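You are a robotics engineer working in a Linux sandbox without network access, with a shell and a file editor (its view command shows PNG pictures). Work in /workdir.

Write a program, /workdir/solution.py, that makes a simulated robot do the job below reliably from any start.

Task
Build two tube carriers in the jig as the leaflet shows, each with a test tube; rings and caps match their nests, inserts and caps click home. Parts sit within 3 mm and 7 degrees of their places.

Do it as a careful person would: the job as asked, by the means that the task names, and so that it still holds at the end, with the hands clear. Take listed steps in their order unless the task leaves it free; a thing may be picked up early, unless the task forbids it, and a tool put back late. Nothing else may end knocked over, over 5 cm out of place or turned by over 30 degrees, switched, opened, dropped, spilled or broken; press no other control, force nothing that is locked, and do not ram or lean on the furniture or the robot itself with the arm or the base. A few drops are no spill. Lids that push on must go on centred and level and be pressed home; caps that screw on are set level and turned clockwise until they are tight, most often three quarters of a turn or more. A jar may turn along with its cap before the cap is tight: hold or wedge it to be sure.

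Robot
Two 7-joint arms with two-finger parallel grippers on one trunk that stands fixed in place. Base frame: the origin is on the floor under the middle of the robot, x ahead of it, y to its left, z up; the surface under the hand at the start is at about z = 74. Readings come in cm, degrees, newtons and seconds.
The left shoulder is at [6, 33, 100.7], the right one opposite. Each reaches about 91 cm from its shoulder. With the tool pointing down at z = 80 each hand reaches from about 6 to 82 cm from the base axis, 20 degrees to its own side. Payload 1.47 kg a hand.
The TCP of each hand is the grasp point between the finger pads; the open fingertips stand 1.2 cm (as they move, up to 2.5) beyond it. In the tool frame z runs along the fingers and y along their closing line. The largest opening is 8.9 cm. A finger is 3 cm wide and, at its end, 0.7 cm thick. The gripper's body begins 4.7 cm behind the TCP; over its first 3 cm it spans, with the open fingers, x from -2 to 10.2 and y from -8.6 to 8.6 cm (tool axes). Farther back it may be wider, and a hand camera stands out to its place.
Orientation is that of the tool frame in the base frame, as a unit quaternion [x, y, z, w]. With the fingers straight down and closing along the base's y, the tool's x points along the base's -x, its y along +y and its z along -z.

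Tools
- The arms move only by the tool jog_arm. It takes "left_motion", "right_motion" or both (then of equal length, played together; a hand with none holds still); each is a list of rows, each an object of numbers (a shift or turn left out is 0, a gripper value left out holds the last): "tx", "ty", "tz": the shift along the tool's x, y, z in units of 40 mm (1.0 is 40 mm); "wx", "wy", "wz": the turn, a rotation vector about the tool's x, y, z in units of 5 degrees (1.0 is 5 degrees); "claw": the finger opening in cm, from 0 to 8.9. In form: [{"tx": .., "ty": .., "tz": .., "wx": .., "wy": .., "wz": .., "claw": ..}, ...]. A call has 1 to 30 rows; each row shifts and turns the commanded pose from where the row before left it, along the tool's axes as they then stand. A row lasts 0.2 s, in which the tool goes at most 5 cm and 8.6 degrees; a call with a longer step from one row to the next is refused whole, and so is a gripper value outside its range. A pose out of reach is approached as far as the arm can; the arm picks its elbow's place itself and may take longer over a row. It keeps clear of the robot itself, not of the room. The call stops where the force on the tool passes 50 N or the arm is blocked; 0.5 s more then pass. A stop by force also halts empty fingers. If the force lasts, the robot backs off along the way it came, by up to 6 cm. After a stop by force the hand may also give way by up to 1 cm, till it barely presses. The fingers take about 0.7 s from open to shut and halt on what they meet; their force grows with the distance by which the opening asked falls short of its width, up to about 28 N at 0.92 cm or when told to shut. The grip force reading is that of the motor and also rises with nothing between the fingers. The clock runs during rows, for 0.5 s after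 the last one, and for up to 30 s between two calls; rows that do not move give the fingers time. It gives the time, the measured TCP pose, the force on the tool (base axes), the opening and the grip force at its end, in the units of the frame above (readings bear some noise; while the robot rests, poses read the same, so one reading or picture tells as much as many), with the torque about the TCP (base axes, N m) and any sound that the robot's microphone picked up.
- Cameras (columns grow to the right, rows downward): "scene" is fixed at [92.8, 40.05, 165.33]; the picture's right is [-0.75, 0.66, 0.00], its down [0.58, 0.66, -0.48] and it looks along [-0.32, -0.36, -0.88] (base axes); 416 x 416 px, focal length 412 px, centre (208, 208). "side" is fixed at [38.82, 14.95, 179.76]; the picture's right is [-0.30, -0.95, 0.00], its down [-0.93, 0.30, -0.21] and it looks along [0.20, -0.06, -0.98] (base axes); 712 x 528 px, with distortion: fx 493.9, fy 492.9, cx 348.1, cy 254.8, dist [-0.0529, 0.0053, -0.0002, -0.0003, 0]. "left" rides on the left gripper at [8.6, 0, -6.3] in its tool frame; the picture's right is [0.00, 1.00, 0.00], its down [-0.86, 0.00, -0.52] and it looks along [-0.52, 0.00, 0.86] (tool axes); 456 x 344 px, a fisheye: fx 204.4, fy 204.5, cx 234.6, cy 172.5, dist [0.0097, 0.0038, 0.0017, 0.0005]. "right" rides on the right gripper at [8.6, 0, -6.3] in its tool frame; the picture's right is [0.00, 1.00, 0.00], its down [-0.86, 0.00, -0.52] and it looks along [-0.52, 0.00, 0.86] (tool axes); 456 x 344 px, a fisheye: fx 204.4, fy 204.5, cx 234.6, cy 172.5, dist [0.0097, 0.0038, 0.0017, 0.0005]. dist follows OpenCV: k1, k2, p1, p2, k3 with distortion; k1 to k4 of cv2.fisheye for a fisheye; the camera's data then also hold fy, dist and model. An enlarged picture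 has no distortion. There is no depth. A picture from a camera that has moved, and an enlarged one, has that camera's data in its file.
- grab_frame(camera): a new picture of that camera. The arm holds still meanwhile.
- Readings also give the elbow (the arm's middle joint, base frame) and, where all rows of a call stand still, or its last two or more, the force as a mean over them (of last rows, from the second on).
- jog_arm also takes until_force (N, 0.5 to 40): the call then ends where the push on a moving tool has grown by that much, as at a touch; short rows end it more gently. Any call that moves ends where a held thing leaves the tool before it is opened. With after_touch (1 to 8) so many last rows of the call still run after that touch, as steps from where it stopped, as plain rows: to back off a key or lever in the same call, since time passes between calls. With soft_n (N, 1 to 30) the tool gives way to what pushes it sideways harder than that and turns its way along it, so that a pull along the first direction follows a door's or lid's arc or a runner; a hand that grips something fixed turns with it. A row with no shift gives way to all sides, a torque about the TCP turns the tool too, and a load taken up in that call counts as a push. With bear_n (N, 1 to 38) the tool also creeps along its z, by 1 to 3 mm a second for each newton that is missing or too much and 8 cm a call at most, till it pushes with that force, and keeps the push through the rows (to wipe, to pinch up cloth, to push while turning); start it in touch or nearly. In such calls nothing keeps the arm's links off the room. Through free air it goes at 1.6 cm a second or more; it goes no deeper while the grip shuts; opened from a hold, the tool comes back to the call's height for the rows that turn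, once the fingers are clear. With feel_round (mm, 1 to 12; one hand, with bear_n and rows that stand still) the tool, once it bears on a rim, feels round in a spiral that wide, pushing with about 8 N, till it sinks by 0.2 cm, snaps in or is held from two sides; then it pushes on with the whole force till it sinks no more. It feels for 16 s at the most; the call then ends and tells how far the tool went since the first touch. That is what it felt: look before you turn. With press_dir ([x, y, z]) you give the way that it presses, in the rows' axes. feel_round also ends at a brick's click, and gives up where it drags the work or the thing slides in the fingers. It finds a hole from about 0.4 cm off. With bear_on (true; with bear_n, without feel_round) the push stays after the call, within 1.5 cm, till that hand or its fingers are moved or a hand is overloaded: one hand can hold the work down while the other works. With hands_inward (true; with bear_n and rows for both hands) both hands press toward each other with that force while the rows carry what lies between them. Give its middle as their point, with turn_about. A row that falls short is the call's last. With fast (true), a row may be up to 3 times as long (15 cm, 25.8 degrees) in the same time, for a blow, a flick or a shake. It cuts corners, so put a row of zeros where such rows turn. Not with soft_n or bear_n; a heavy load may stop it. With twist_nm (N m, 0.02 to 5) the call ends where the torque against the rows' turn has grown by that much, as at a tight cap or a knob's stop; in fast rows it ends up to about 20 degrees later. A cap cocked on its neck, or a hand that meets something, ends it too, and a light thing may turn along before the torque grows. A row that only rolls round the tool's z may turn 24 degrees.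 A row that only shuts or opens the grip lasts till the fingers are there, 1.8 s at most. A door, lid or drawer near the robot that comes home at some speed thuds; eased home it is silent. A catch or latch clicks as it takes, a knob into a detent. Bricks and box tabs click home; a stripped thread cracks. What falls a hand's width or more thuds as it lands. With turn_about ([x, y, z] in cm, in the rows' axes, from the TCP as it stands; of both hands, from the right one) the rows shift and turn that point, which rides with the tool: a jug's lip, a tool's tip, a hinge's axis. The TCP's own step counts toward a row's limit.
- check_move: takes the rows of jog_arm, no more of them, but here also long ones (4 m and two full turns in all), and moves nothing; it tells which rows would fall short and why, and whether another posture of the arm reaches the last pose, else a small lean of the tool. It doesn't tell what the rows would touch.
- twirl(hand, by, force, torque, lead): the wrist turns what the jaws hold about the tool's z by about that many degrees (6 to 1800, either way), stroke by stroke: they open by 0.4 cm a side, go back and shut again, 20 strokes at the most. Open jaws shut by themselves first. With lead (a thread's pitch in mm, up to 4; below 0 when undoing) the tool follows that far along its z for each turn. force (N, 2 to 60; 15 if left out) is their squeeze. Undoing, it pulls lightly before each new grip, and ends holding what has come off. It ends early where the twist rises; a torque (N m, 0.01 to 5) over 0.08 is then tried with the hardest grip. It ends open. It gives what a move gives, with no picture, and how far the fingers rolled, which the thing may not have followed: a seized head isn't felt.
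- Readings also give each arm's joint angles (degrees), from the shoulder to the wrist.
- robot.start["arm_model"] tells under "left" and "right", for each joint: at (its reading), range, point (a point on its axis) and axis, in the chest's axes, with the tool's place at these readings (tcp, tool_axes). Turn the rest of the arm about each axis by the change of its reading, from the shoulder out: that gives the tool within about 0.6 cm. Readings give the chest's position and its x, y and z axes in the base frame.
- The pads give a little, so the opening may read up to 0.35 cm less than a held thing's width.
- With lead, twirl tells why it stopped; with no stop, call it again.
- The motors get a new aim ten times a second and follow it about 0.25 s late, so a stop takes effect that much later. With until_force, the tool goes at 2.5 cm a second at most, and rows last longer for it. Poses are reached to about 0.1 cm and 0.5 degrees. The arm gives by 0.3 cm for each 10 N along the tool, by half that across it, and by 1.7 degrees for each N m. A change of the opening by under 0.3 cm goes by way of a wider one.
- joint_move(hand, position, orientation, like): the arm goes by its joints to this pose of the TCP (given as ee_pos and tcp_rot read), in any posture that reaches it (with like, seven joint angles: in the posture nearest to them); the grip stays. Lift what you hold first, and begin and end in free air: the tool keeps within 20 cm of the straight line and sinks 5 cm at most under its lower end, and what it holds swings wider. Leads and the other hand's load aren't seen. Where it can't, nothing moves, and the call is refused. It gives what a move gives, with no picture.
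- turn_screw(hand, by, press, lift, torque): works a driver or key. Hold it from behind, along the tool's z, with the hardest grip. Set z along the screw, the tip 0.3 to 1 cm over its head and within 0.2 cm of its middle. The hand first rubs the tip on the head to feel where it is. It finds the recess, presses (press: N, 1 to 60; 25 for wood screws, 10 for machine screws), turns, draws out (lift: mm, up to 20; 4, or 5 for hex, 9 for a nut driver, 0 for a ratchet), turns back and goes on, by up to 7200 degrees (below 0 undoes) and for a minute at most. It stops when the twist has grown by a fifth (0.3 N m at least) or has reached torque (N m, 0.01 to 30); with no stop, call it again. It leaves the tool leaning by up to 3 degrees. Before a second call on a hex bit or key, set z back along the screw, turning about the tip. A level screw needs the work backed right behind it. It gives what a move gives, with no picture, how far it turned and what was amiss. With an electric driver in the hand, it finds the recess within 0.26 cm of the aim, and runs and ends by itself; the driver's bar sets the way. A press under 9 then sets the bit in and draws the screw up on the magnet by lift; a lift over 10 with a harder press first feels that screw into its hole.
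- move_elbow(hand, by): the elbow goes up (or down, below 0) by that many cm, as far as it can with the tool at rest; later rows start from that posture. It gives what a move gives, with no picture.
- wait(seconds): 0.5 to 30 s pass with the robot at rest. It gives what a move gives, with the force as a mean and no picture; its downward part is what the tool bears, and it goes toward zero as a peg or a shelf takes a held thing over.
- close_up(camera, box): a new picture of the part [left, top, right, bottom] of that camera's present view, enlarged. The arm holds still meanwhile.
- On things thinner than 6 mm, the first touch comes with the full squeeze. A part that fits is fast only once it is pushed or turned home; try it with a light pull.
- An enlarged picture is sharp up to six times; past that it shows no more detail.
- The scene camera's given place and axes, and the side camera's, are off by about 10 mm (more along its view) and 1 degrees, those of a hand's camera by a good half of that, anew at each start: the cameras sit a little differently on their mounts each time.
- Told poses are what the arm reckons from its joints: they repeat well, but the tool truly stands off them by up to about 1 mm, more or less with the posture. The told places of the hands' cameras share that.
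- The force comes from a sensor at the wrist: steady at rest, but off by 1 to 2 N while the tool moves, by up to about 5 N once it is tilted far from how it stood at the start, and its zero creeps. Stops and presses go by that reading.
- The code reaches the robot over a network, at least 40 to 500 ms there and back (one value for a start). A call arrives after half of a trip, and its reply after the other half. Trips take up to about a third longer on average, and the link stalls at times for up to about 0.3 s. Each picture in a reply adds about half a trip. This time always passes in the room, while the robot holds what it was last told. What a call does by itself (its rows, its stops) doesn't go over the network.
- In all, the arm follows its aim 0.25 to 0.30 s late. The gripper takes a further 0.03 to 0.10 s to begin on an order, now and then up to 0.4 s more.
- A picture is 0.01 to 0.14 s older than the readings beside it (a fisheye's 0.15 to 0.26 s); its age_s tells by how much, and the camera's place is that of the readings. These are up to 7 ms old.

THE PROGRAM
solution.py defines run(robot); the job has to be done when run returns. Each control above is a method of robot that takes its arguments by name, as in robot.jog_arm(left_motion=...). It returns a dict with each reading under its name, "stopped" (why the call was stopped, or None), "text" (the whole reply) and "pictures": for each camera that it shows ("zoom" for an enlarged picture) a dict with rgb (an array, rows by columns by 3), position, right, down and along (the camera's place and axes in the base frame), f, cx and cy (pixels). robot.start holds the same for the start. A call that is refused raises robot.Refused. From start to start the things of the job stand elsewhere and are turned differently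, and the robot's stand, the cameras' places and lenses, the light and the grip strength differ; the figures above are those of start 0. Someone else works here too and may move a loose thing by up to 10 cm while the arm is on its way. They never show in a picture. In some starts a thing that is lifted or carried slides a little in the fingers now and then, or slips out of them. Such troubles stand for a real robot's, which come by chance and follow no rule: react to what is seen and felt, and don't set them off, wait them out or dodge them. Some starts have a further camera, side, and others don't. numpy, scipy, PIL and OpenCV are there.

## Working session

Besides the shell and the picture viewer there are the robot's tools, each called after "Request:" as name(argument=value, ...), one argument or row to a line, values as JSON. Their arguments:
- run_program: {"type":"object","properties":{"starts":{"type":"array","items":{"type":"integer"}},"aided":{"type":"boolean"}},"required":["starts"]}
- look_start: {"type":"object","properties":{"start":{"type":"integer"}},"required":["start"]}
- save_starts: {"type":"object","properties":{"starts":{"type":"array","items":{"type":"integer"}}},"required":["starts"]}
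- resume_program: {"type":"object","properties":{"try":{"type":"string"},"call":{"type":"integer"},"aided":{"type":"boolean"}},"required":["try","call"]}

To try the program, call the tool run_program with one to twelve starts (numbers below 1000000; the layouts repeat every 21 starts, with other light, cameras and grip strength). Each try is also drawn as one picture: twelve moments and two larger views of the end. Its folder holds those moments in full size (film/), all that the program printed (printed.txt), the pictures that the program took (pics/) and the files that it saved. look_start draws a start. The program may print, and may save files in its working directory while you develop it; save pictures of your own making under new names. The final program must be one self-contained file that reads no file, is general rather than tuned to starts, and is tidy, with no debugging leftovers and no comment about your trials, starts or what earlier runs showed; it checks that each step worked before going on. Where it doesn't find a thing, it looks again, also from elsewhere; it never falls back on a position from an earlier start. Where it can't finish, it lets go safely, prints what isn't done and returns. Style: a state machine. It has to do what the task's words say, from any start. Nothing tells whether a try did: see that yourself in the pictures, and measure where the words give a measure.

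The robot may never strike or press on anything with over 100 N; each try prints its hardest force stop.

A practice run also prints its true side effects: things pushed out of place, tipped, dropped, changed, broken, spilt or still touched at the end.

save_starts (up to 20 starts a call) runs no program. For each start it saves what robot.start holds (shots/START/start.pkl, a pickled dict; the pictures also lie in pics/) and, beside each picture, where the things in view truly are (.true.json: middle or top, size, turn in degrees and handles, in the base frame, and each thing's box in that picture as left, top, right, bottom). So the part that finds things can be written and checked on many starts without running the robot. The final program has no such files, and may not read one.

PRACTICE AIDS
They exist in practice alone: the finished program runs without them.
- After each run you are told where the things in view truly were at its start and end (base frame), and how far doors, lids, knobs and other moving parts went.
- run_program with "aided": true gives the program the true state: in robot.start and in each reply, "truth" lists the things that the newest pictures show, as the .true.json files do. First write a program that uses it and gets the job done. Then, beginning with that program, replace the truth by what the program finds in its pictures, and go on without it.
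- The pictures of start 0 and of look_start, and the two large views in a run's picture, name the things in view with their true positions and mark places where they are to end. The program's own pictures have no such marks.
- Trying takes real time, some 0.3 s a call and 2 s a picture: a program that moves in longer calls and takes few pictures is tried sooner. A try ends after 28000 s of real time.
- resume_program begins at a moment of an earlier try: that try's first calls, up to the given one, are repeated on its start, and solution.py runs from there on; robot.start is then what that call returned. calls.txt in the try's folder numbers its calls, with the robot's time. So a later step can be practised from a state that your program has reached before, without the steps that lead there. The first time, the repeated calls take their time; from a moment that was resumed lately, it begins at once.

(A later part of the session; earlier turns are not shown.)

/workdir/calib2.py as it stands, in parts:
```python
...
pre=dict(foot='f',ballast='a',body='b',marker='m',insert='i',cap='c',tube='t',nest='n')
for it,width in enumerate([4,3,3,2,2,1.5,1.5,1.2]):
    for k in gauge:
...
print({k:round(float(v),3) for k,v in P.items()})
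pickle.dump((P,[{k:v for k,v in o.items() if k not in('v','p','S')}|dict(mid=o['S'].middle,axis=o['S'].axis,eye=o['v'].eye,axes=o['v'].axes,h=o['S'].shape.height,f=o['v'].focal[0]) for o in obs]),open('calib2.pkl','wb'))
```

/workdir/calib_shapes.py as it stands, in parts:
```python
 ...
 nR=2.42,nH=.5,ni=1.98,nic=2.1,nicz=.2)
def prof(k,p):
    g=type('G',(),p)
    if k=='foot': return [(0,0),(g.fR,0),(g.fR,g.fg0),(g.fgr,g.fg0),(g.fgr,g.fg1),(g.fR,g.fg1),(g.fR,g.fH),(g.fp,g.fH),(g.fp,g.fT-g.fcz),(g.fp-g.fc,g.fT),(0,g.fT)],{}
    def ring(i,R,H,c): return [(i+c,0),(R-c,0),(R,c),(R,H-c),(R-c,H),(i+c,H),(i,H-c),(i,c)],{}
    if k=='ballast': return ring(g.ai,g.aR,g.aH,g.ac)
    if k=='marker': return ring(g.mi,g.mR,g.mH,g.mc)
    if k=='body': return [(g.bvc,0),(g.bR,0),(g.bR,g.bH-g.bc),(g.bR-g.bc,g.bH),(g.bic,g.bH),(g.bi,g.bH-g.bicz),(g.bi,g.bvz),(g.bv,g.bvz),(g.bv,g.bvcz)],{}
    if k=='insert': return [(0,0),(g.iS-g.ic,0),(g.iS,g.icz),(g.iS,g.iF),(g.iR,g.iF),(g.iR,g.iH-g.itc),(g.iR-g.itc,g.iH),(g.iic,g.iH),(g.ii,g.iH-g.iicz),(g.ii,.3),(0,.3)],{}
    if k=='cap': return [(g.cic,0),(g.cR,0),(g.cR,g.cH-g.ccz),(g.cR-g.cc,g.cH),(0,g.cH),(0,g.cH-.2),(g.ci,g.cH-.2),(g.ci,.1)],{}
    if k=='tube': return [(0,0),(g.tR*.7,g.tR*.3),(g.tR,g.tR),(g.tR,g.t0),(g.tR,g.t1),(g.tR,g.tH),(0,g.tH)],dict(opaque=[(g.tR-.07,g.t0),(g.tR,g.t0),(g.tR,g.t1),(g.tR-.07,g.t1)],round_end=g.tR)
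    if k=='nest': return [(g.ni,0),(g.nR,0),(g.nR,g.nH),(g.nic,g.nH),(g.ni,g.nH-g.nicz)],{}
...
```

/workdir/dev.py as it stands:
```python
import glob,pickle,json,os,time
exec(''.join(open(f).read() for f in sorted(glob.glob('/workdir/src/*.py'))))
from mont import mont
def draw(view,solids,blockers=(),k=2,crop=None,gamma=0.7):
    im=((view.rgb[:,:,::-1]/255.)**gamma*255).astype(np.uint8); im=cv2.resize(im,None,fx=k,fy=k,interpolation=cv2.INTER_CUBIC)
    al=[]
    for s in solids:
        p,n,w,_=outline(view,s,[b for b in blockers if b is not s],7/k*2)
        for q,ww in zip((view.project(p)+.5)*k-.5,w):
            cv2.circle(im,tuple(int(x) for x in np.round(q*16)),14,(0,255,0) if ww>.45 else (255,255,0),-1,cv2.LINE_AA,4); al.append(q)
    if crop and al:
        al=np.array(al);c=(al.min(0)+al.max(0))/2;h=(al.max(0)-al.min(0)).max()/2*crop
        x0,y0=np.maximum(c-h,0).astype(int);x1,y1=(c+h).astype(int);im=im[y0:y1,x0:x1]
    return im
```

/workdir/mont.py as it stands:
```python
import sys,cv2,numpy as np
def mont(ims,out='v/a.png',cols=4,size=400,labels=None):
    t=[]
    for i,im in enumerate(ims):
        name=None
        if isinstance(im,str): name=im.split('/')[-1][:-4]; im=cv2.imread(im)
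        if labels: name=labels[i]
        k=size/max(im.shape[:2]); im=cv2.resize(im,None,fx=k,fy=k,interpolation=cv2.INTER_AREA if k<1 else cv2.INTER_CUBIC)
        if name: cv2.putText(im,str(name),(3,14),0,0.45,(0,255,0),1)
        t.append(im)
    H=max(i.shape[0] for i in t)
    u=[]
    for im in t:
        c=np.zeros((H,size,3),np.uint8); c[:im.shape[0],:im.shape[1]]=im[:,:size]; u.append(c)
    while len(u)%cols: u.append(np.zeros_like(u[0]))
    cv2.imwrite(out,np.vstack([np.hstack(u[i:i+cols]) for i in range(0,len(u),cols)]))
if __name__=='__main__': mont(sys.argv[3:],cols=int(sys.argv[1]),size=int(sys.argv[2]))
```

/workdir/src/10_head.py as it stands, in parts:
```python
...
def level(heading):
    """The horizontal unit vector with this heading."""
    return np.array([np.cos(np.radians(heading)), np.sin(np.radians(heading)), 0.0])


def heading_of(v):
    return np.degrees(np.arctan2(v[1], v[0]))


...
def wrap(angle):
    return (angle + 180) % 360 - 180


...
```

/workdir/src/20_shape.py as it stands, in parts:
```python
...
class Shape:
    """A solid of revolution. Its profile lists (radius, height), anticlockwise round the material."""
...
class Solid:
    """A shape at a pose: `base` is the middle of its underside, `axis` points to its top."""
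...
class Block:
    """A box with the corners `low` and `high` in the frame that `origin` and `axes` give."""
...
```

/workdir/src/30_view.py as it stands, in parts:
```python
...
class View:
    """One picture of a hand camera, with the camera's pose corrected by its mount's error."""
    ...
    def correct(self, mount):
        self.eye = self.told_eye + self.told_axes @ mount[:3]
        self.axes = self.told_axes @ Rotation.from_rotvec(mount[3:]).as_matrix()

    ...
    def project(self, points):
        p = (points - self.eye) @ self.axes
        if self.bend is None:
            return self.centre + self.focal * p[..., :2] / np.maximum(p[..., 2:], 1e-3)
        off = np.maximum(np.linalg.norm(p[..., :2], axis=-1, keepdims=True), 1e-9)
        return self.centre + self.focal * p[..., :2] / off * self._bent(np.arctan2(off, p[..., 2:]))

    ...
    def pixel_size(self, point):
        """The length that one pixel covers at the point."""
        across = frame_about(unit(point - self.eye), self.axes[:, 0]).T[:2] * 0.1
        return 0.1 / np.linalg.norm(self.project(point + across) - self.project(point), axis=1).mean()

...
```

View /workdir/v/a.png

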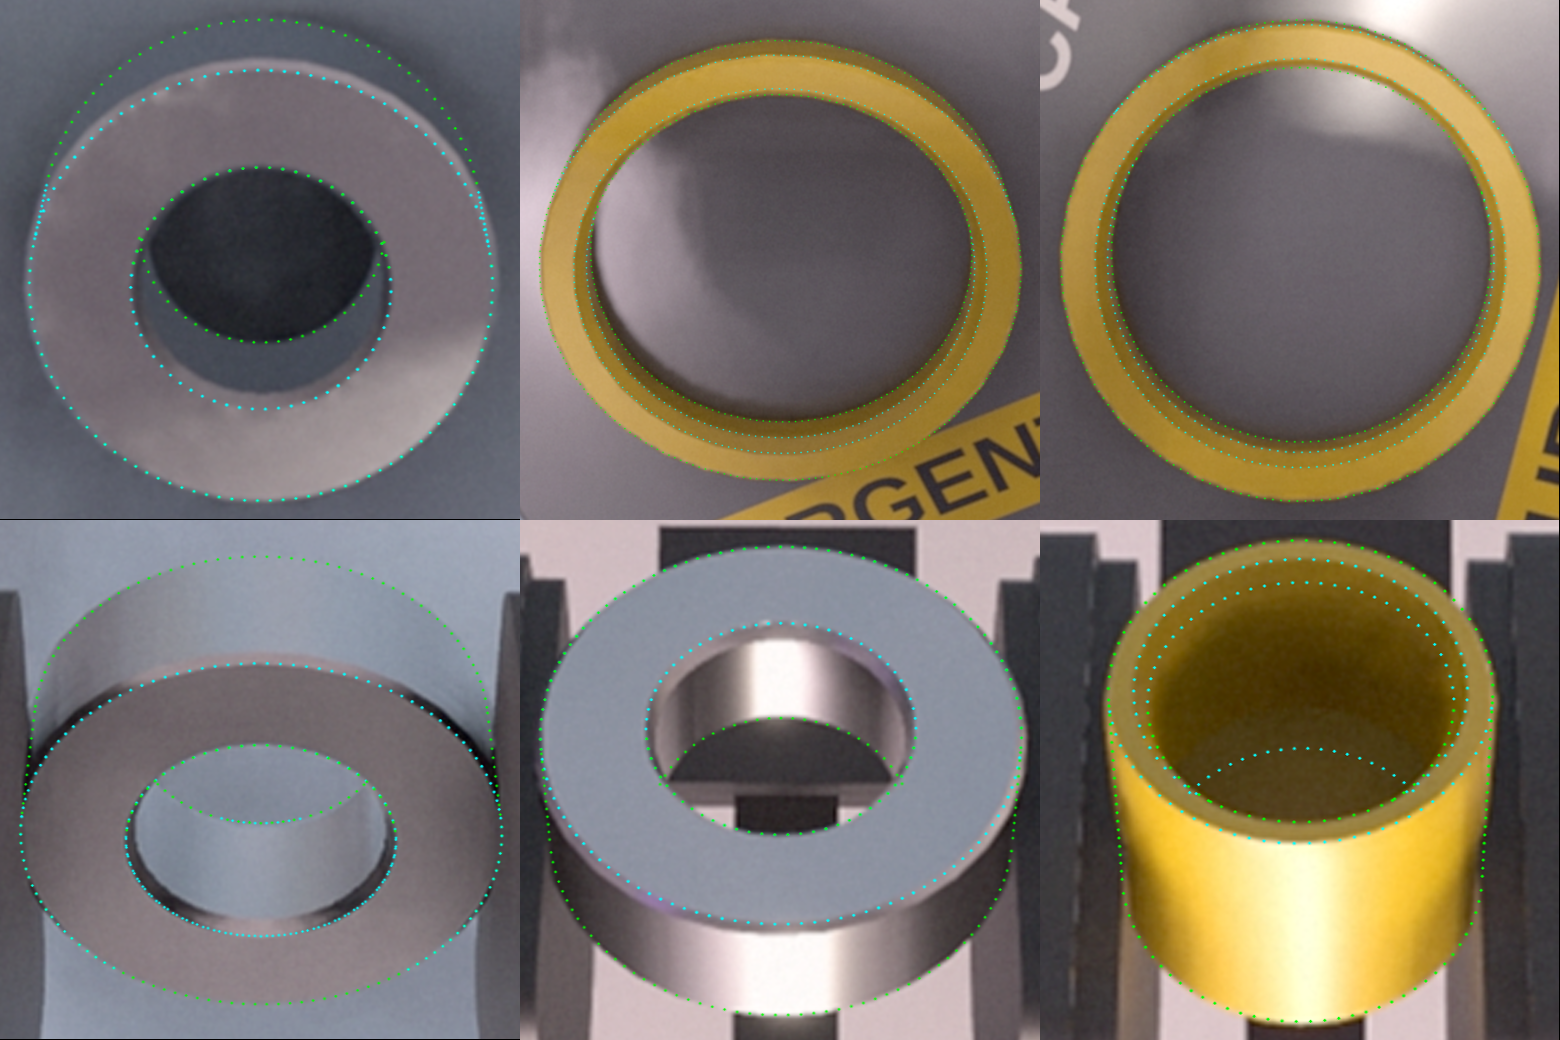

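```bash
cd /workdir; python3 - <<'E'
import re,pickle
P=pickle.load(open('calib2.pkl','rb'))[0]
sc=dict(f=.987,a=1,b=.997,m=.99,i=1.0,c=.977,t=1,n=.972)
Q={k:round(float(v*sc[k[0]]),3) for k,v in P.items()}
Q.update(aR=1.245,aH=.8,ai=.64,ac=.035,aic=.055,cT=.15)
s=open('calib_shapes.py').read()
s=s.replace("def prof(k,p):","P="+repr(Q)+"\ndef prof(k,p):")
s=s.replace("if k=='ballast': return ring(g.ai,g.aR,g.aH,g.ac)","if k=='ballast': return [(g.ai+g.aic,0),(g.aR-g.ac,0),(g.aR,g.ac),(g.aR,g.aH-g.ac),(g.aR-g.ac,g.aH),(g.ai+g.aic,g.aH),(g.ai,g.aH-g.aic),(g.ai,g.aic)],{}")
s=s.replace("(0,g.cH-.2),(g.ci,g.cH-.2)","(0,g.cH-g.cT),(g.ci,g.cH-g.cT)")
open('calib_shapes.py','w').write(s)
E
sed -i 's/\[4,3,3,2,2,1.5,1.5,1.2\]/[1.5,1.2,1.2,1.0]/' calib2.py; python3 calib2.py; python3 calib3.py | head -5
```

```text
0 0.769
1 0.77
2 0.77
3 0.77
{'fR': 1.875, 'fH': 0.906, 'fg0': 0.303, 'fg1': 0.598, 'fgr': 1.717, 'fp': 0.601, 'fT': 1.703, 'fc': 0.123, 'fcz': 0.121, 'aR': 1.245, 'aH': 0.789, 'ai': 0.64, 'ac': 0.039, 'bR': 1.635, 'bH': 3.579, 'bc': 0.15, 'bi': 0.955, 'bic': 1.055, 'bicz': 0.147, 'bv': 1.279, 'bvc': 1.384, 'bvcz': 0.154, 'bvz': 0.832, 'mR': 1.881, 'mH': 1.099, 'mi': 1.705, 'mc': 0.042, 'iS': 0.914, 'iR': 1.33, 'iH': 3.491, 'iF': 2.794, 'ic': 0.1, 'icz': 0.147, 'itc': 0.071, 'ii': 0.693, 'iic': 0.852, 'iicz': 0.235, 'cR': 0.85, 'cH': 1.551, 'cc': 0.142, 'ccz': 0.152, 'ci': 0.68, 'cic': 0.739, 'tR': 0.638, 'tH': 7.5, 't0': 3.343, 't1': 5.98, 'tL': 0.66, 'ti': 0.57, 'nR': 2.352, 'nH': 0.393, 'ni': 1.913, 'nic': 2.019, 'nicz': 0.116, 'aic': 0.051, 'cT': 0.128}
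0left [0.15 0.03 0.61] [0.1  0.11 0.18]
0right [0.08 0.15 0.36] [-0.01 -0.05 -0.  ]
9left [-0.09  0.07  0.82] [ 0.14 -0.01  0.15]
9right [-0.04 -0.02  0.66] [-0.01 -0.43 -0.21]
{'ballast': -0.0098, 'body': -0.0014, 'cap': -0.0108, 'foot': -0.0027, 'insert': 0.0051, 'marker': -0.0037, 'nest': -0.0063, 'tube': 0.0007}
```

```bash
cd /workdir
cat > src/25_parts.py <<'E'
# ---------------------------------------------------------------- the kit

TABLE = 74.0
TRAY_FLOOR, TRAY_RIM, TRAY_SIZE = 0.4, 1.0, (21.0, 19.0)
JIG_TOP, JIG_SIZE, NEST_GAP = 1.7, (16.0, 8.0), 8.0
NEST = Shape([(1.91, 0), (2.345, 0), (2.345, 0.39), (2.012, 0.39), (1.91, 0.275)])
HOLDER = Shape([(0.72, 0), (1.0, 0), (1.0, 2.4), (0.72, 2.4)])


@dataclass
class Kind:
    """One sort of part. Heights count from its underside."""

    name: str
    shape: Shape
    colours: tuple       # the colours that it comes in
    grip: float          # the height at which the pads take it
    depth: float         # how far the fingertips reach below that
    width: float         # its thickness there
    lean: float          # the most that the tool may lean while seating it
    seat: float          # its height over the nest's floor when seated
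    entry: float         # how far above the seat it first meets the stack
    guide: str           # the part that it fits onto
    clicks: bool = False
    symmetric: bool = False


KINDS = {kind.name: kind for kind in [
    Kind("foot", Shape([(0, 0), (1.872, 0), (1.872, 0.3), (1.715, 0.3), (1.715, 0.6), (1.872, 0.6), (1.872, 0.9),
                        (0.6, 0.9), (0.6, 1.58), (0.478, 1.7), (0, 1.7)]),
         ("white",), 1.33, 0.31, 1.2, 16, 0.0, 0.4, "nest"),
    Kind("ballast ring", Shape([(0.69, 0), (1.2, 0), (1.24, 0.04), (1.24, 0.75), (1.2, 0.79), (0.69, 0.79),
                                (0.638, 0.74), (0.638, 0.05)]),
         ("steel",), 0.45, 0.33, 2.48, 16, 0.9, 0.8, "foot", symmetric=True),
    Kind("body", Shape([(1.384, 0), (1.634, 0), (1.634, 3.43), (1.484, 3.58), (1.055, 3.58), (0.955, 3.433),
                        (0.955, 0.83), (1.279, 0.83), (1.279, 0.154)]),
         ("white",), 2.6, 0.8, 3.2, 25, 0.9, 0.8, "ballast ring"),
    Kind("marker ring", Shape([(1.743, 0), (1.835, 0), (1.877, 0.042), (1.877, 1.056), (1.835, 1.098),
                               (1.743, 1.098), (1.701, 1.056), (1.701, 0.042)]),
         ("yellow", "blue"), 0.6, 0.42, 3.76, 16, 0.9, 3.6, "body", symmetric=True),
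    Kind("insert", Shape([(0, 0), (0.817, 0), (0.917, 0.147), (0.917, 2.8), (1.334, 2.8), (1.334, 3.43), (1.263, 3.5),
                          (0.855, 3.5), (0.695, 3.265), (0.695, 0.3), (0, 0.3)]),
         ("red",), 3.18, 0.28, 2.65, 12, 1.7, 2.8, "body", clicks=True),
    Kind("tube", Shape([(0, 0), (0.45, 0.19), (0.638, 0.638), (0.638, 3.343), (0.638, 5.98), (0.638, 7.5), (0, 7.5)],
                       opaque=[(0.57, 3.343), (0.638, 3.343), (0.638, 5.98), (0.57, 5.98)], round_end=0.638),
         ("white",), 6.75, 0.7, 1.27, 25, 2.0, 3.2, "insert"),
    Kind("cap", Shape([(0.735, 0), (0.846, 0), (0.846, 1.395), (0.705, 1.546), (0, 1.546), (0, 1.42), (0.677, 1.42),
                       (0.677, 0.1)]),
         ("yellow", "blue"), 0.85, 0.55, 1.68, 12, 8.1, 1.4, "tube", clicks=True),
]}


E
cat > src/40_hand.py <<'E'
# ---------------------------------------------------------------- hands

PAD = 1.5            # half the width of a finger


def tip_depth(opening):
    """How far the fingertips stand beyond the TCP at this opening."""
    return float(np.interp(opening, [0, 2, 3, 4, 5, 7, 8.9], [2.5, 2.55, 2.53, 2.45, 2.33, 1.9, 1.25]))


def finger_boxes(opening):
    tip, half = tip_depth(opening), opening / 2
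    knuckle = 5.3 + 0.4 * opening
    one_side = [([-PAD, half, tip - 4.2], [PAD, half + 0.7, tip]),
                ([-PAD, half, -4.7], [PAD, half + 1.5, tip - 1.0]),
                ([-1.3, half, -8.5], [1.3, (half + knuckle) / 2 + 0.9, tip - 4.6]),
                ([-1.3, half, -8.5], [1.3, knuckle, tip - 5.6])]
    mirrored = [([a[0], -b[1], a[2]], [b[0], -a[1], b[2]]) for a, b in one_side]
    return np.array(one_side + mirrored)


def hand_boxes(opening):
    """Boxes round the fingers, the gripper's body, the camera with its boom and the wrist, in the tool's frame."""
    rest = [([-2.9, -5.3, -10], [2.9, 5.3, -4.4]), ([-6.1, -2.1, -12], [0, 2.1, -7.9]),
            ([7.4, -1.5, -10], [11.0, 1.5, -6.2]), ([2, -0.7, -13], [8, 0.7, -8.2]), ([-5, -5.3, -30], [5, 5.3, -10])]
    return np.concatenate([finger_boxes(opening), np.array(rest, float)])


def tool_axes(heading, tilt):
    """The tool's axes with a level closing line. The camera looks along `heading`; a tilt below 0 raises it."""
    ahead, angle = level(heading), np.radians(tilt)
    z = np.sin(angle) * ahead - np.cos(angle) * UP
    x = -np.cos(angle) * ahead - np.sin(angle) * UP
    return np.column_stack([x, np.cross(z, x), z])


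@dataclass
class Pose:
    """A pose of the tool."""

    point: np.ndarray
    heading: float
    tilt: float

    @property
    def axes(self):
        return tool_axes(self.heading, self.tilt)

    def moved(self, shift):
        return Pose(self.point + shift, self.heading, self.tilt)


def into_tool(solid, point, axes):
    return Solid(solid.shape, (solid.base - point) @ axes, solid.axis @ axes)


def out_of_tool(solid, point, axes):
    return Solid(solid.shape, point + axes @ solid.base, axes @ solid.axis)


class Link:
    """The connection to the robot and its newest readings."""

    def __init__(self, robot):
        self.robot, self.readings = robot, robot.start

    def jog(self, **arguments):
        self.readings = self.robot.jog_arm(**arguments)
        return self.readings


class Hand:
    """One arm with its gripper and camera."""

    MAX_TWIST = 145

    def __init__(self, link, side):
        self.link, self.side = link, side
        self.sign = 1 if side == "left" else -1
        start = link.robot.start
        model = start["arm_model"][side]
        joints, tcp = np.array(model["point"]), np.array(model["tcp"])
        tool_z = np.array(model["tool_axes"])[2]
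        self.shoulder = np.array(start["chest position"]) + joints[1]
        self.span = np.linalg.norm(joints[3] - joints[1]) + np.linalg.norm(joints[5] - joints[3])
        self.wrist_back = (tcp - joints[5]) @ tool_z
        self.wrist_aside = np.linalg.norm(np.cross(tcp - joints[5], tool_z))
        self.roll_sign = -np.sign(np.array(model["axis"][6]) @ tool_z)
        self.lens = View(start["pictures"][side])
        self.lens_mount = ((self.lens.told_eye - self.point) @ self.axes, self.axes.T @ self.lens.told_axes)
        self.mount = np.zeros(6)

    def read(self, name):
        return self.link.readings[f"{self.side}_{name}"]

    @property
    def point(self):
        return np.array(self.read("ee_pos"), float)

    @property
    def axes(self):
        return Rotation.from_quat(self.read("tcp_rot")).as_matrix()

    @property
    def opening(self):
        return float(self.read("width"))

    @property
    def force(self):
        return np.array(self.read("contact_force"), float)

    @property
    def pose(self):
        x, y, z = self.axes.T
        return Pose(self.point, heading_of(y) - 90, np.degrees(np.arctan2(-x[2], -z[2])))

    def bearing(self, point):
        return heading_of(point - self.shoulder)

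    def twist(self, pose):
        """About the angle of the wrist's last joint in this pose: 0 with the camera on the far side."""
        return wrap(pose.heading - self.bearing(pose.point) - 180)

    def slack(self, pose):
        """How much farther the arm could stretch in this pose."""
        z = pose.axes[:, 2]
        to_wrist = pose.point - self.wrist_back * z - self.shoulder
        along = to_wrist @ z
        return self.span - np.hypot(along, np.linalg.norm(to_wrist - along * z) - self.wrist_aside)

    def route(self, goal, start=None):
        """Poses on the way to the goal, with the wrist turning within its range and the arm within its reach."""
        if start is None:
            start = self.pose
            joint = self.roll_sign * self.read("joint angles")[6]
            twist = joint + wrap(self.twist(start) - joint)
        else:
            twist = self.twist(start)
        first = twist + self.bearing(start.point) + 180
        last = self.twist(goal) + self.bearing(goal.point) + 180
        rows = max(np.linalg.norm(goal.point - start.point) / 4.2, np.hypot(last - first, goal.tilt - start.tilt) / 7.8)
        poses = []
        for share in ramp(rows):
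            pose = Pose(start.point + share * (goal.point - start.point), first + share * (last - first),
                        start.tilt + share * (goal.tilt - start.tilt))
            short = min(self.slack(start), self.slack(goal), 1.0) - self.slack(pose)
            poses.append(pose.moved(-max(short, 0) * level(self.bearing(pose.point))))
        return poses

    def rows(self, poses, opening=None):
        """The rows of jog_arm that lead from the present pose through these poses."""
        point, axes, rows = self.point, self.axes, []
        for pose in poses:
            turn = Rotation.from_matrix(axes.T @ pose.axes).as_rotvec()
            shift = pose.point - point
            count = int(max(np.linalg.norm(shift) / 4.9, np.degrees(np.linalg.norm(turn)) / 8.5)) + 1
            for _ in range(count):
                values = [*(shift / count @ axes / 4), *(np.degrees(turn) / count / 5)]
                rows.append(dict(zip(("tx", "ty", "tz", "wx", "wy", "wz"), map(float, values))))
                axes = axes @ Rotation.from_rotvec(turn / count).as_matrix()
            point = pose.point
        if opening is not None:
            rows[0]["claw"] = float(np.clip(opening, 0, 8.9))
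        return rows

    def follow(self, poses, opening=None, **limits):
        """Moves through the poses. Tells whether it got through without a stop."""
        rows = self.rows(poses, opening)
        for first in range(0, len(rows), 30):
            if self.link.jog(**{f"{self.side}_motion": rows[first:first + 30]}, **limits)["stopped"]:
                return False
        return True

    def grip(self, opening):
        self.link.jog(**{f"{self.side}_motion": [{"claw": float(np.clip(opening, 0, 8.9))}]})

    def fingers(self):
        margin = np.array([0.1, 0.03, 0.1])
        return [Block(self.point, self.axes, low - margin, high + margin) for low, high in finger_boxes(self.opening + 0.1)]

    def look(self, points=None):
        """A new picture: the camera's whole view, or the part of it round the points, enlarged."""
        if points is None:
            picture = self.link.robot.grab_frame(camera=self.side)["pictures"][self.side]
        else:
            self.lens.told_eye = self.point + self.axes @ self.lens_mount[0]
            self.lens.told_axes = self.axes @ self.lens_mount[1]
            self.lens.correct(self.mount)
            pixels = np.clip(self.lens.project(np.asarray(points)), 0, self.lens.size - 1)
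            half = np.maximum((pixels.max(0) - pixels.min(0)) / 2, 36)
            middle = np.clip((pixels.max(0) + pixels.min(0)) / 2, half, self.lens.size - half)
            box = [int(v) for v in np.concatenate([middle - half, middle + half])]
            picture = self.link.robot.close_up(camera=self.side, box=box)["pictures"]["zoom"]
        return View(picture, self.mount, self.fingers())


def ramp(rows):
    """Shares of the way, row by row, for a move of `rows` rows at full speed that starts and ends gently."""
    count = int(np.ceil(rows))
    speeds = np.ones(1) if rows < 0.35 else np.array([0.45, *[1.0] * max(count - 1, 0), 0.55])
    return np.cumsum(speeds) / speeds.sum()


def straight(start, goal, step):
    """Poses along a straight line, about `step` apart."""
    turn = wrap(goal.heading - start.heading)
    return [Pose(start.point + share * (goal.point - start.point), start.heading + share * turn,
                 start.tilt + share * (goal.tilt - start.tilt))
            for share in ramp(np.linalg.norm(goal.point - start.point) / step)]


E
cat > e4.py <<'E'
import pickle
def run(robot):
    link=Link(robot);L,R=Hand(link,'left'),Hand(link,'right')
    print(L.span,L.wrist_back,L.wrist_aside,L.roll_sign,R.roll_sign)
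    def both(gs):
        rr=[h.rows(h.route(g)) for h,g in zip((L,R),gs)];n=max(map(len,rr));rr=[r+[{}]*(n-len(r)) for r in rr]
        for i in range(0,n,30): link.jog(left_motion=rr[0][i:i+30],right_motion=rr[1][i:i+30])
        print([(h.point-g.point).round(2).tolist() for h,g in zip((L,R),gs)],link.readings['t'],link.readings['stopped'])
    views=[]
    for cx,yl,yr,x0,x1 in [(38,42,-14,30,64),(58,42,-14,59,94),(58,14,-42,59,94),(38,14,-42,30,64)]:
        both([Pose(np.array([cx-4.1,y,101.]),180,-31) for y in(yl,yr)])
        for h,y in((L,yl),(R,yr)):
            pts=[[x,y+d,74] for x in(x0,(x0+x1)/2,x1) for d in(-18,0,18)]
            v=h.look(pts);print(v.size,v.focal,v.pixel_size(np.array(pts[4])))
    if EXTRA:
        both([Pose(np.array([50,20,95.]),160,0),Pose(np.array([32,-42,101.]),180,-10)])
        rng=np.random.default_rng(0)
        g=Pose(np.array([55,5,92.]),150,0);L.follow(L.route(g))
        for i in range(14):
            d=np.array([*(rng.uniform(-.12,.12,2) if i%2 else (0,0)),-.5 if i<10 else 0])
            g=g.moved(d);L.follow(straight(L.pose,g,.3));print(d.round(2),(L.point-g.point).round(2),np.degrees(Rotation.from_matrix(g.axes@L.axes.T).as_rotvec()).round(2))
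        for i in range(90):
            g=Pose(np.array([rng.uniform(30,92),rng.uniform(-25,58),rng.uniform(77,90)]),0,rng.choice([0,0,-10,-20,-35,-60,30]))
            g.heading=L.bearing(g.point)+180+rng.uniform(-150,150)
            s=L.slack(g)
            if s<-2: continue
            po=L.route(g);rows=L.rows(po[1::2]+po[-1:])
            if len(rows)>30: continue
            t=robot.check_move(left_motion=rows)['text']
            if ('fall short' in t)!=(s<0) : print(g.point.round(),round(L.twist(g)),g.tilt,round(s,1),t[27:190])
E
(cat src/*.py e4.py; echo "EXTRA=1") > solution.py
```

```text
(no output)
```

Request:
run_program(
  starts=[11],
)

```text
start 11: the program ran to its end; ended at 47 s after 87 calls; force stops 0; side effects: none; picture: runs/007_start11/film.png
truly, at the start (base frame, cm): carrier jig middle [67.5, 2.0, 75.0], turned -90.0 degrees; carrier foot middle [72.4, 45.1, 74.9], turned -81.0 degrees; ballast ring middle [76.7, -3.0, 74.4], turned -164.0 degrees; carrier body middle [52.7, 15.6, 75.8], turned 17.0 degrees; marker ring middle [47.4, -13.2, 74.5], turned -95.0 degrees; empty test tube middle [50.5, 1.6, 77.8], turned -92.0 degrees; carrier foot middle [69.5, 18.7, 75.3], turned 32.0 degrees; ballast ring middle [59.9, 22.5, 74.8], turned -11.0 degrees; carrier body middle [84.5, 35.3, 75.8], turned -125.0 degrees; marker ring middle [60.3, -18.8, 74.9], turned 162.0 degrees; empty test tube middle [90.1, -30.2, 77.8], turned 151.0 degrees; carrier insert middle [70.4, -13.0, 76.2], turned 26.0 degrees; test tube cap middle [63.5, -34.6, 74.8], turned 40.0 degrees; carrier insert middle [46.7, -20.0, 75.8], turned -92.0 degrees; test tube cap middle [62.0, -8.6, 74.8], turned 153.0 degrees; ring and tube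 tray middle [67.5, -20.5, 75.4], turned -90.0 degrees
truly, at the end (base frame, cm): carrier jig middle [67.5, 2.0, 75.0], turned -90.0 degrees; carrier foot middle [72.4, 45.1, 74.9], turned -81.0 degrees; ballast ring middle [76.7, -3.0, 74.4], turned -164.0 degrees; carrier body middle [52.7, 15.6, 75.8], turned 17.0 degrees; marker ring middle [47.4, -13.2, 74.5], turned -95.0 degrees; empty test tube middle [50.5, 1.6, 77.8], turned -92.0 degrees; carrier foot middle [69.5, 18.7, 75.3], turned 32.0 degrees; ballast ring middle [59.9, 22.5, 74.8], turned -11.0 degrees; carrier body middle [84.5, 35.3, 75.8], turned -125.0 degrees; marker ring middle [60.3, -18.8, 74.9], turned 162.0 degrees; empty test tube middle [90.1, -30.2, 77.8], turned 151.0 degrees; carrier insert middle [70.4, -13.0, 76.2], turned 26.0 degrees; test tube cap middle [63.5, -34.6, 74.8], turned 40.0 degrees; carrier insert middle [46.7, -20.0, 75.8], turned -92.0 degrees; test tube cap middle [62.0, -8.6, 74.8], turned 153.0 degrees; carrier parts tray middle [67.5, 24.5, 74.5], turned -90.0 degrees
64.88363802646465 24.681642 7.595833168773586 1.0 -1.0
[[0.02, 0.0, -0.07], [-0.05, -0.06, 0.0]] 5.7 None
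[456 456] [407. 407.] 0.08925096712845651
[456 456] [408.6 408.6] 0.08898645246352767
[[0.03, 0.0, 0.04], [0.0, 0.0, -0.03]] 8.3 None
[456 456] [365.4 365.4] 0.09536082289713
[456 456] [361.8 361.8] 0.09641530703997293
[[-0.04, 0.02, 0.06], [-0.01, 0.05, 0.17]] 11.2 None
[456 456] [365.4 365.4] 0.0954366471211225
[456 456] [365.4 365.4] 0.09589956110497226
[[-0.02, 0.12, -0.06], [-0.02, 0.07, -0.12]] 13.8 None
[456 456] [407. 407.] 0.08914159359494069
[456 456] [407. 407.] 0.089333505830843
[[0.08, 0.04, -0.08], [0.0, -0.01, 0.03]] 16.4 None
[ 0.   0.  -0.5] [-0.04 -0.06  0.1 ] [ 0.   0.  -0.2]
[ 0.03 -0.06 -0.5 ] [-0.03  0.03 -0.07] [0.   0.   0.27]
[ 0.   0.  -0.5] [0.04 0.01 0.01] [0.   0.   0.27]
[-0.11 -0.12 -0.5 ] [ 0.01 -0.03  0.01] [ 0.   0.  -0.2]
[ 0.   0.  -0.5] [ 0.02 -0.01  0.04] [ 0.   0.  -0.2]
[ 0.08  0.1  -0.5 ] [ 0.    0.   -0.04] [0.   0.   0.27]
[ 0.   0.  -0.5] [ 0.   -0.01  0.01] [ 0.03  0.11 -0.2 ]
[ 0.03  0.06 -0.5 ] [-0.05  0.04 -0.04] [0.   0.   0.27]
[ 0.   0.  -0.5] [-0.03  0.02  0.03] [ 0.03  0.11 -0.2 ]
[ 0.01  0.1  -0.5 ] [ 0.07 -0.08  0.08] [ 0.03  0.11 -0.2 ]
[0 0 0] [ 0.05  0.   -0.06] [ 0.24 -0.42  0.27]
[ 0.08 -0.12  0.  ] [-0.06  0.05 -0.03] [-0.39 -0.13  0.27]
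[0 0 0] [0.05 0.03 0.06] [ 0.03  0.11 -0.2 ]
[ 0.09 -0.11  0.  ] [ 0.02 -0.07 -0.01] [ 0.03  0.11 -0.2 ]
```

```bash
cd /workdir; d=$(ls -d runs/* | tail -1); echo $d; head -c 1500 $d/printed.txt; python3 mont.py 4 420 $(ls $d/pics/*zoom.png)
```

```text
runs/007_start11
64.88363802646465 24.681642 7.595833168773586 1.0 -1.0
[[0.02, 0.0, -0.07], [-0.05, -0.06, 0.0]] 5.7 None
[456 456] [407. 407.] 0.08925096712845651
[456 456] [408.6 408.6] 0.08898645246352767
[[0.03, 0.0, 0.04], [0.0, 0.0, -0.03]] 8.3 None
[456 456] [365.4 365.4] 0.09536082289713
[456 456] [361.8 361.8] 0.09641530703997293
[[-0.04, 0.02, 0.06], [-0.01, 0.05, 0.17]] 11.2 None
[456 456] [365.4 365.4] 0.0954366471211225
[456 456] [365.4 365.4] 0.09589956110497226
[[-0.02, 0.12, -0.06], [-0.02, 0.07, -0.12]] 13.8 None
[456 456] [407. 407.] 0.08914159359494069
[456 456] [407. 407.] 0.089333505830843
[[0.08, 0.04, -0.08], [0.0, -0.01, 0.03]] 16.4 None
[ 0.   0.  -0.5] [-0.04 -0.06  0.1 ] [ 0.   0.  -0.2]
[ 0.03 -0.06 -0.5 ] [-0.03  0.03 -0.07] [0.   0.   0.27]
[ 0.   0.  -0.5] [0.04 0.01 0.01] [0.   0.   0.27]
[-0.11 -0.12 -0.5 ] [ 0.01 -0.03  0.01] [ 0.   0.  -0.2]
[ 0.   0.  -0.5] [ 0.02 -0.01  0.04] [ 0.   0.  -0.2]
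[ 0.08  0.1  -0.5 ] [ 0.    0.   -0.04] [0.   0.   0.27]
[ 0.   0.  -0.5] [ 0.   -0.01  0.01] [ 0.03  0.11 -0.2 ]
[ 0.03  0.06 -0.5 ] [-0.05  0.04 -0.04] [0.   0.   0.27]
[ 0.   0.  -0.5] [-0.03  0.02  0.03] [ 0.03  0.11 -0.2 ]
[ 0.01  0.1  -0.5 ] [ 0.07 -0.08  0.08] [ 0.03  0.11 -0.2 ]
[0 0 0] [ 0.05  0.   -0.06] [ 0.24 -0.42  0.27]
[ 0.08 -0.12  0.  ] [-0.06  0.05 -0.03] [-0.39 -0.13  0.27]
[0 0 0] [0.05 0.03 0.06] [ 0.03  0.11 -0.2 ]
[ 0.09 -0.11  0.  ] [ 0.02 -0.07 -0.01] [ 0.03  0.11 -0.2 ]
```

View /workdir/v/a.png

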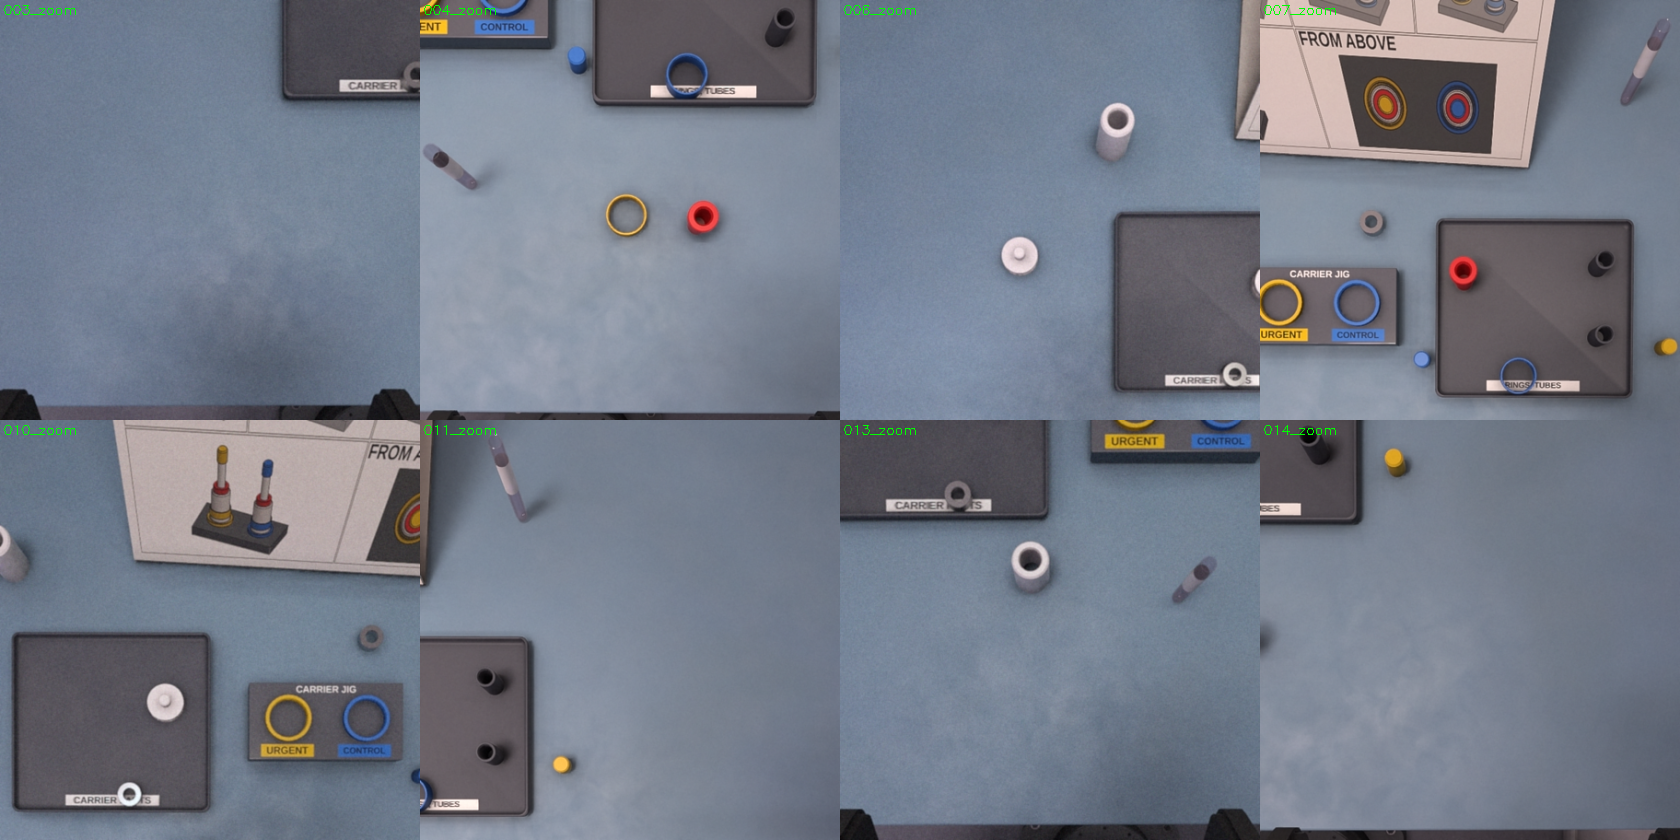

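```bash
cd /workdir; python3 - <<'E'
s=open('e4.py').read()
s=s[:s.index('    if EXTRA')].replace("print([(h.point","0 and print([(h.point").replace(";print(v.size,v.focal,v.pixel_size(np.array(pts[4])))","").replace("    print(L.span","    0 and print(L.span")
open('e5.py','w').write(s)
E
cat src/*.py e5.py > solution.py
```

```text
(no output)
```

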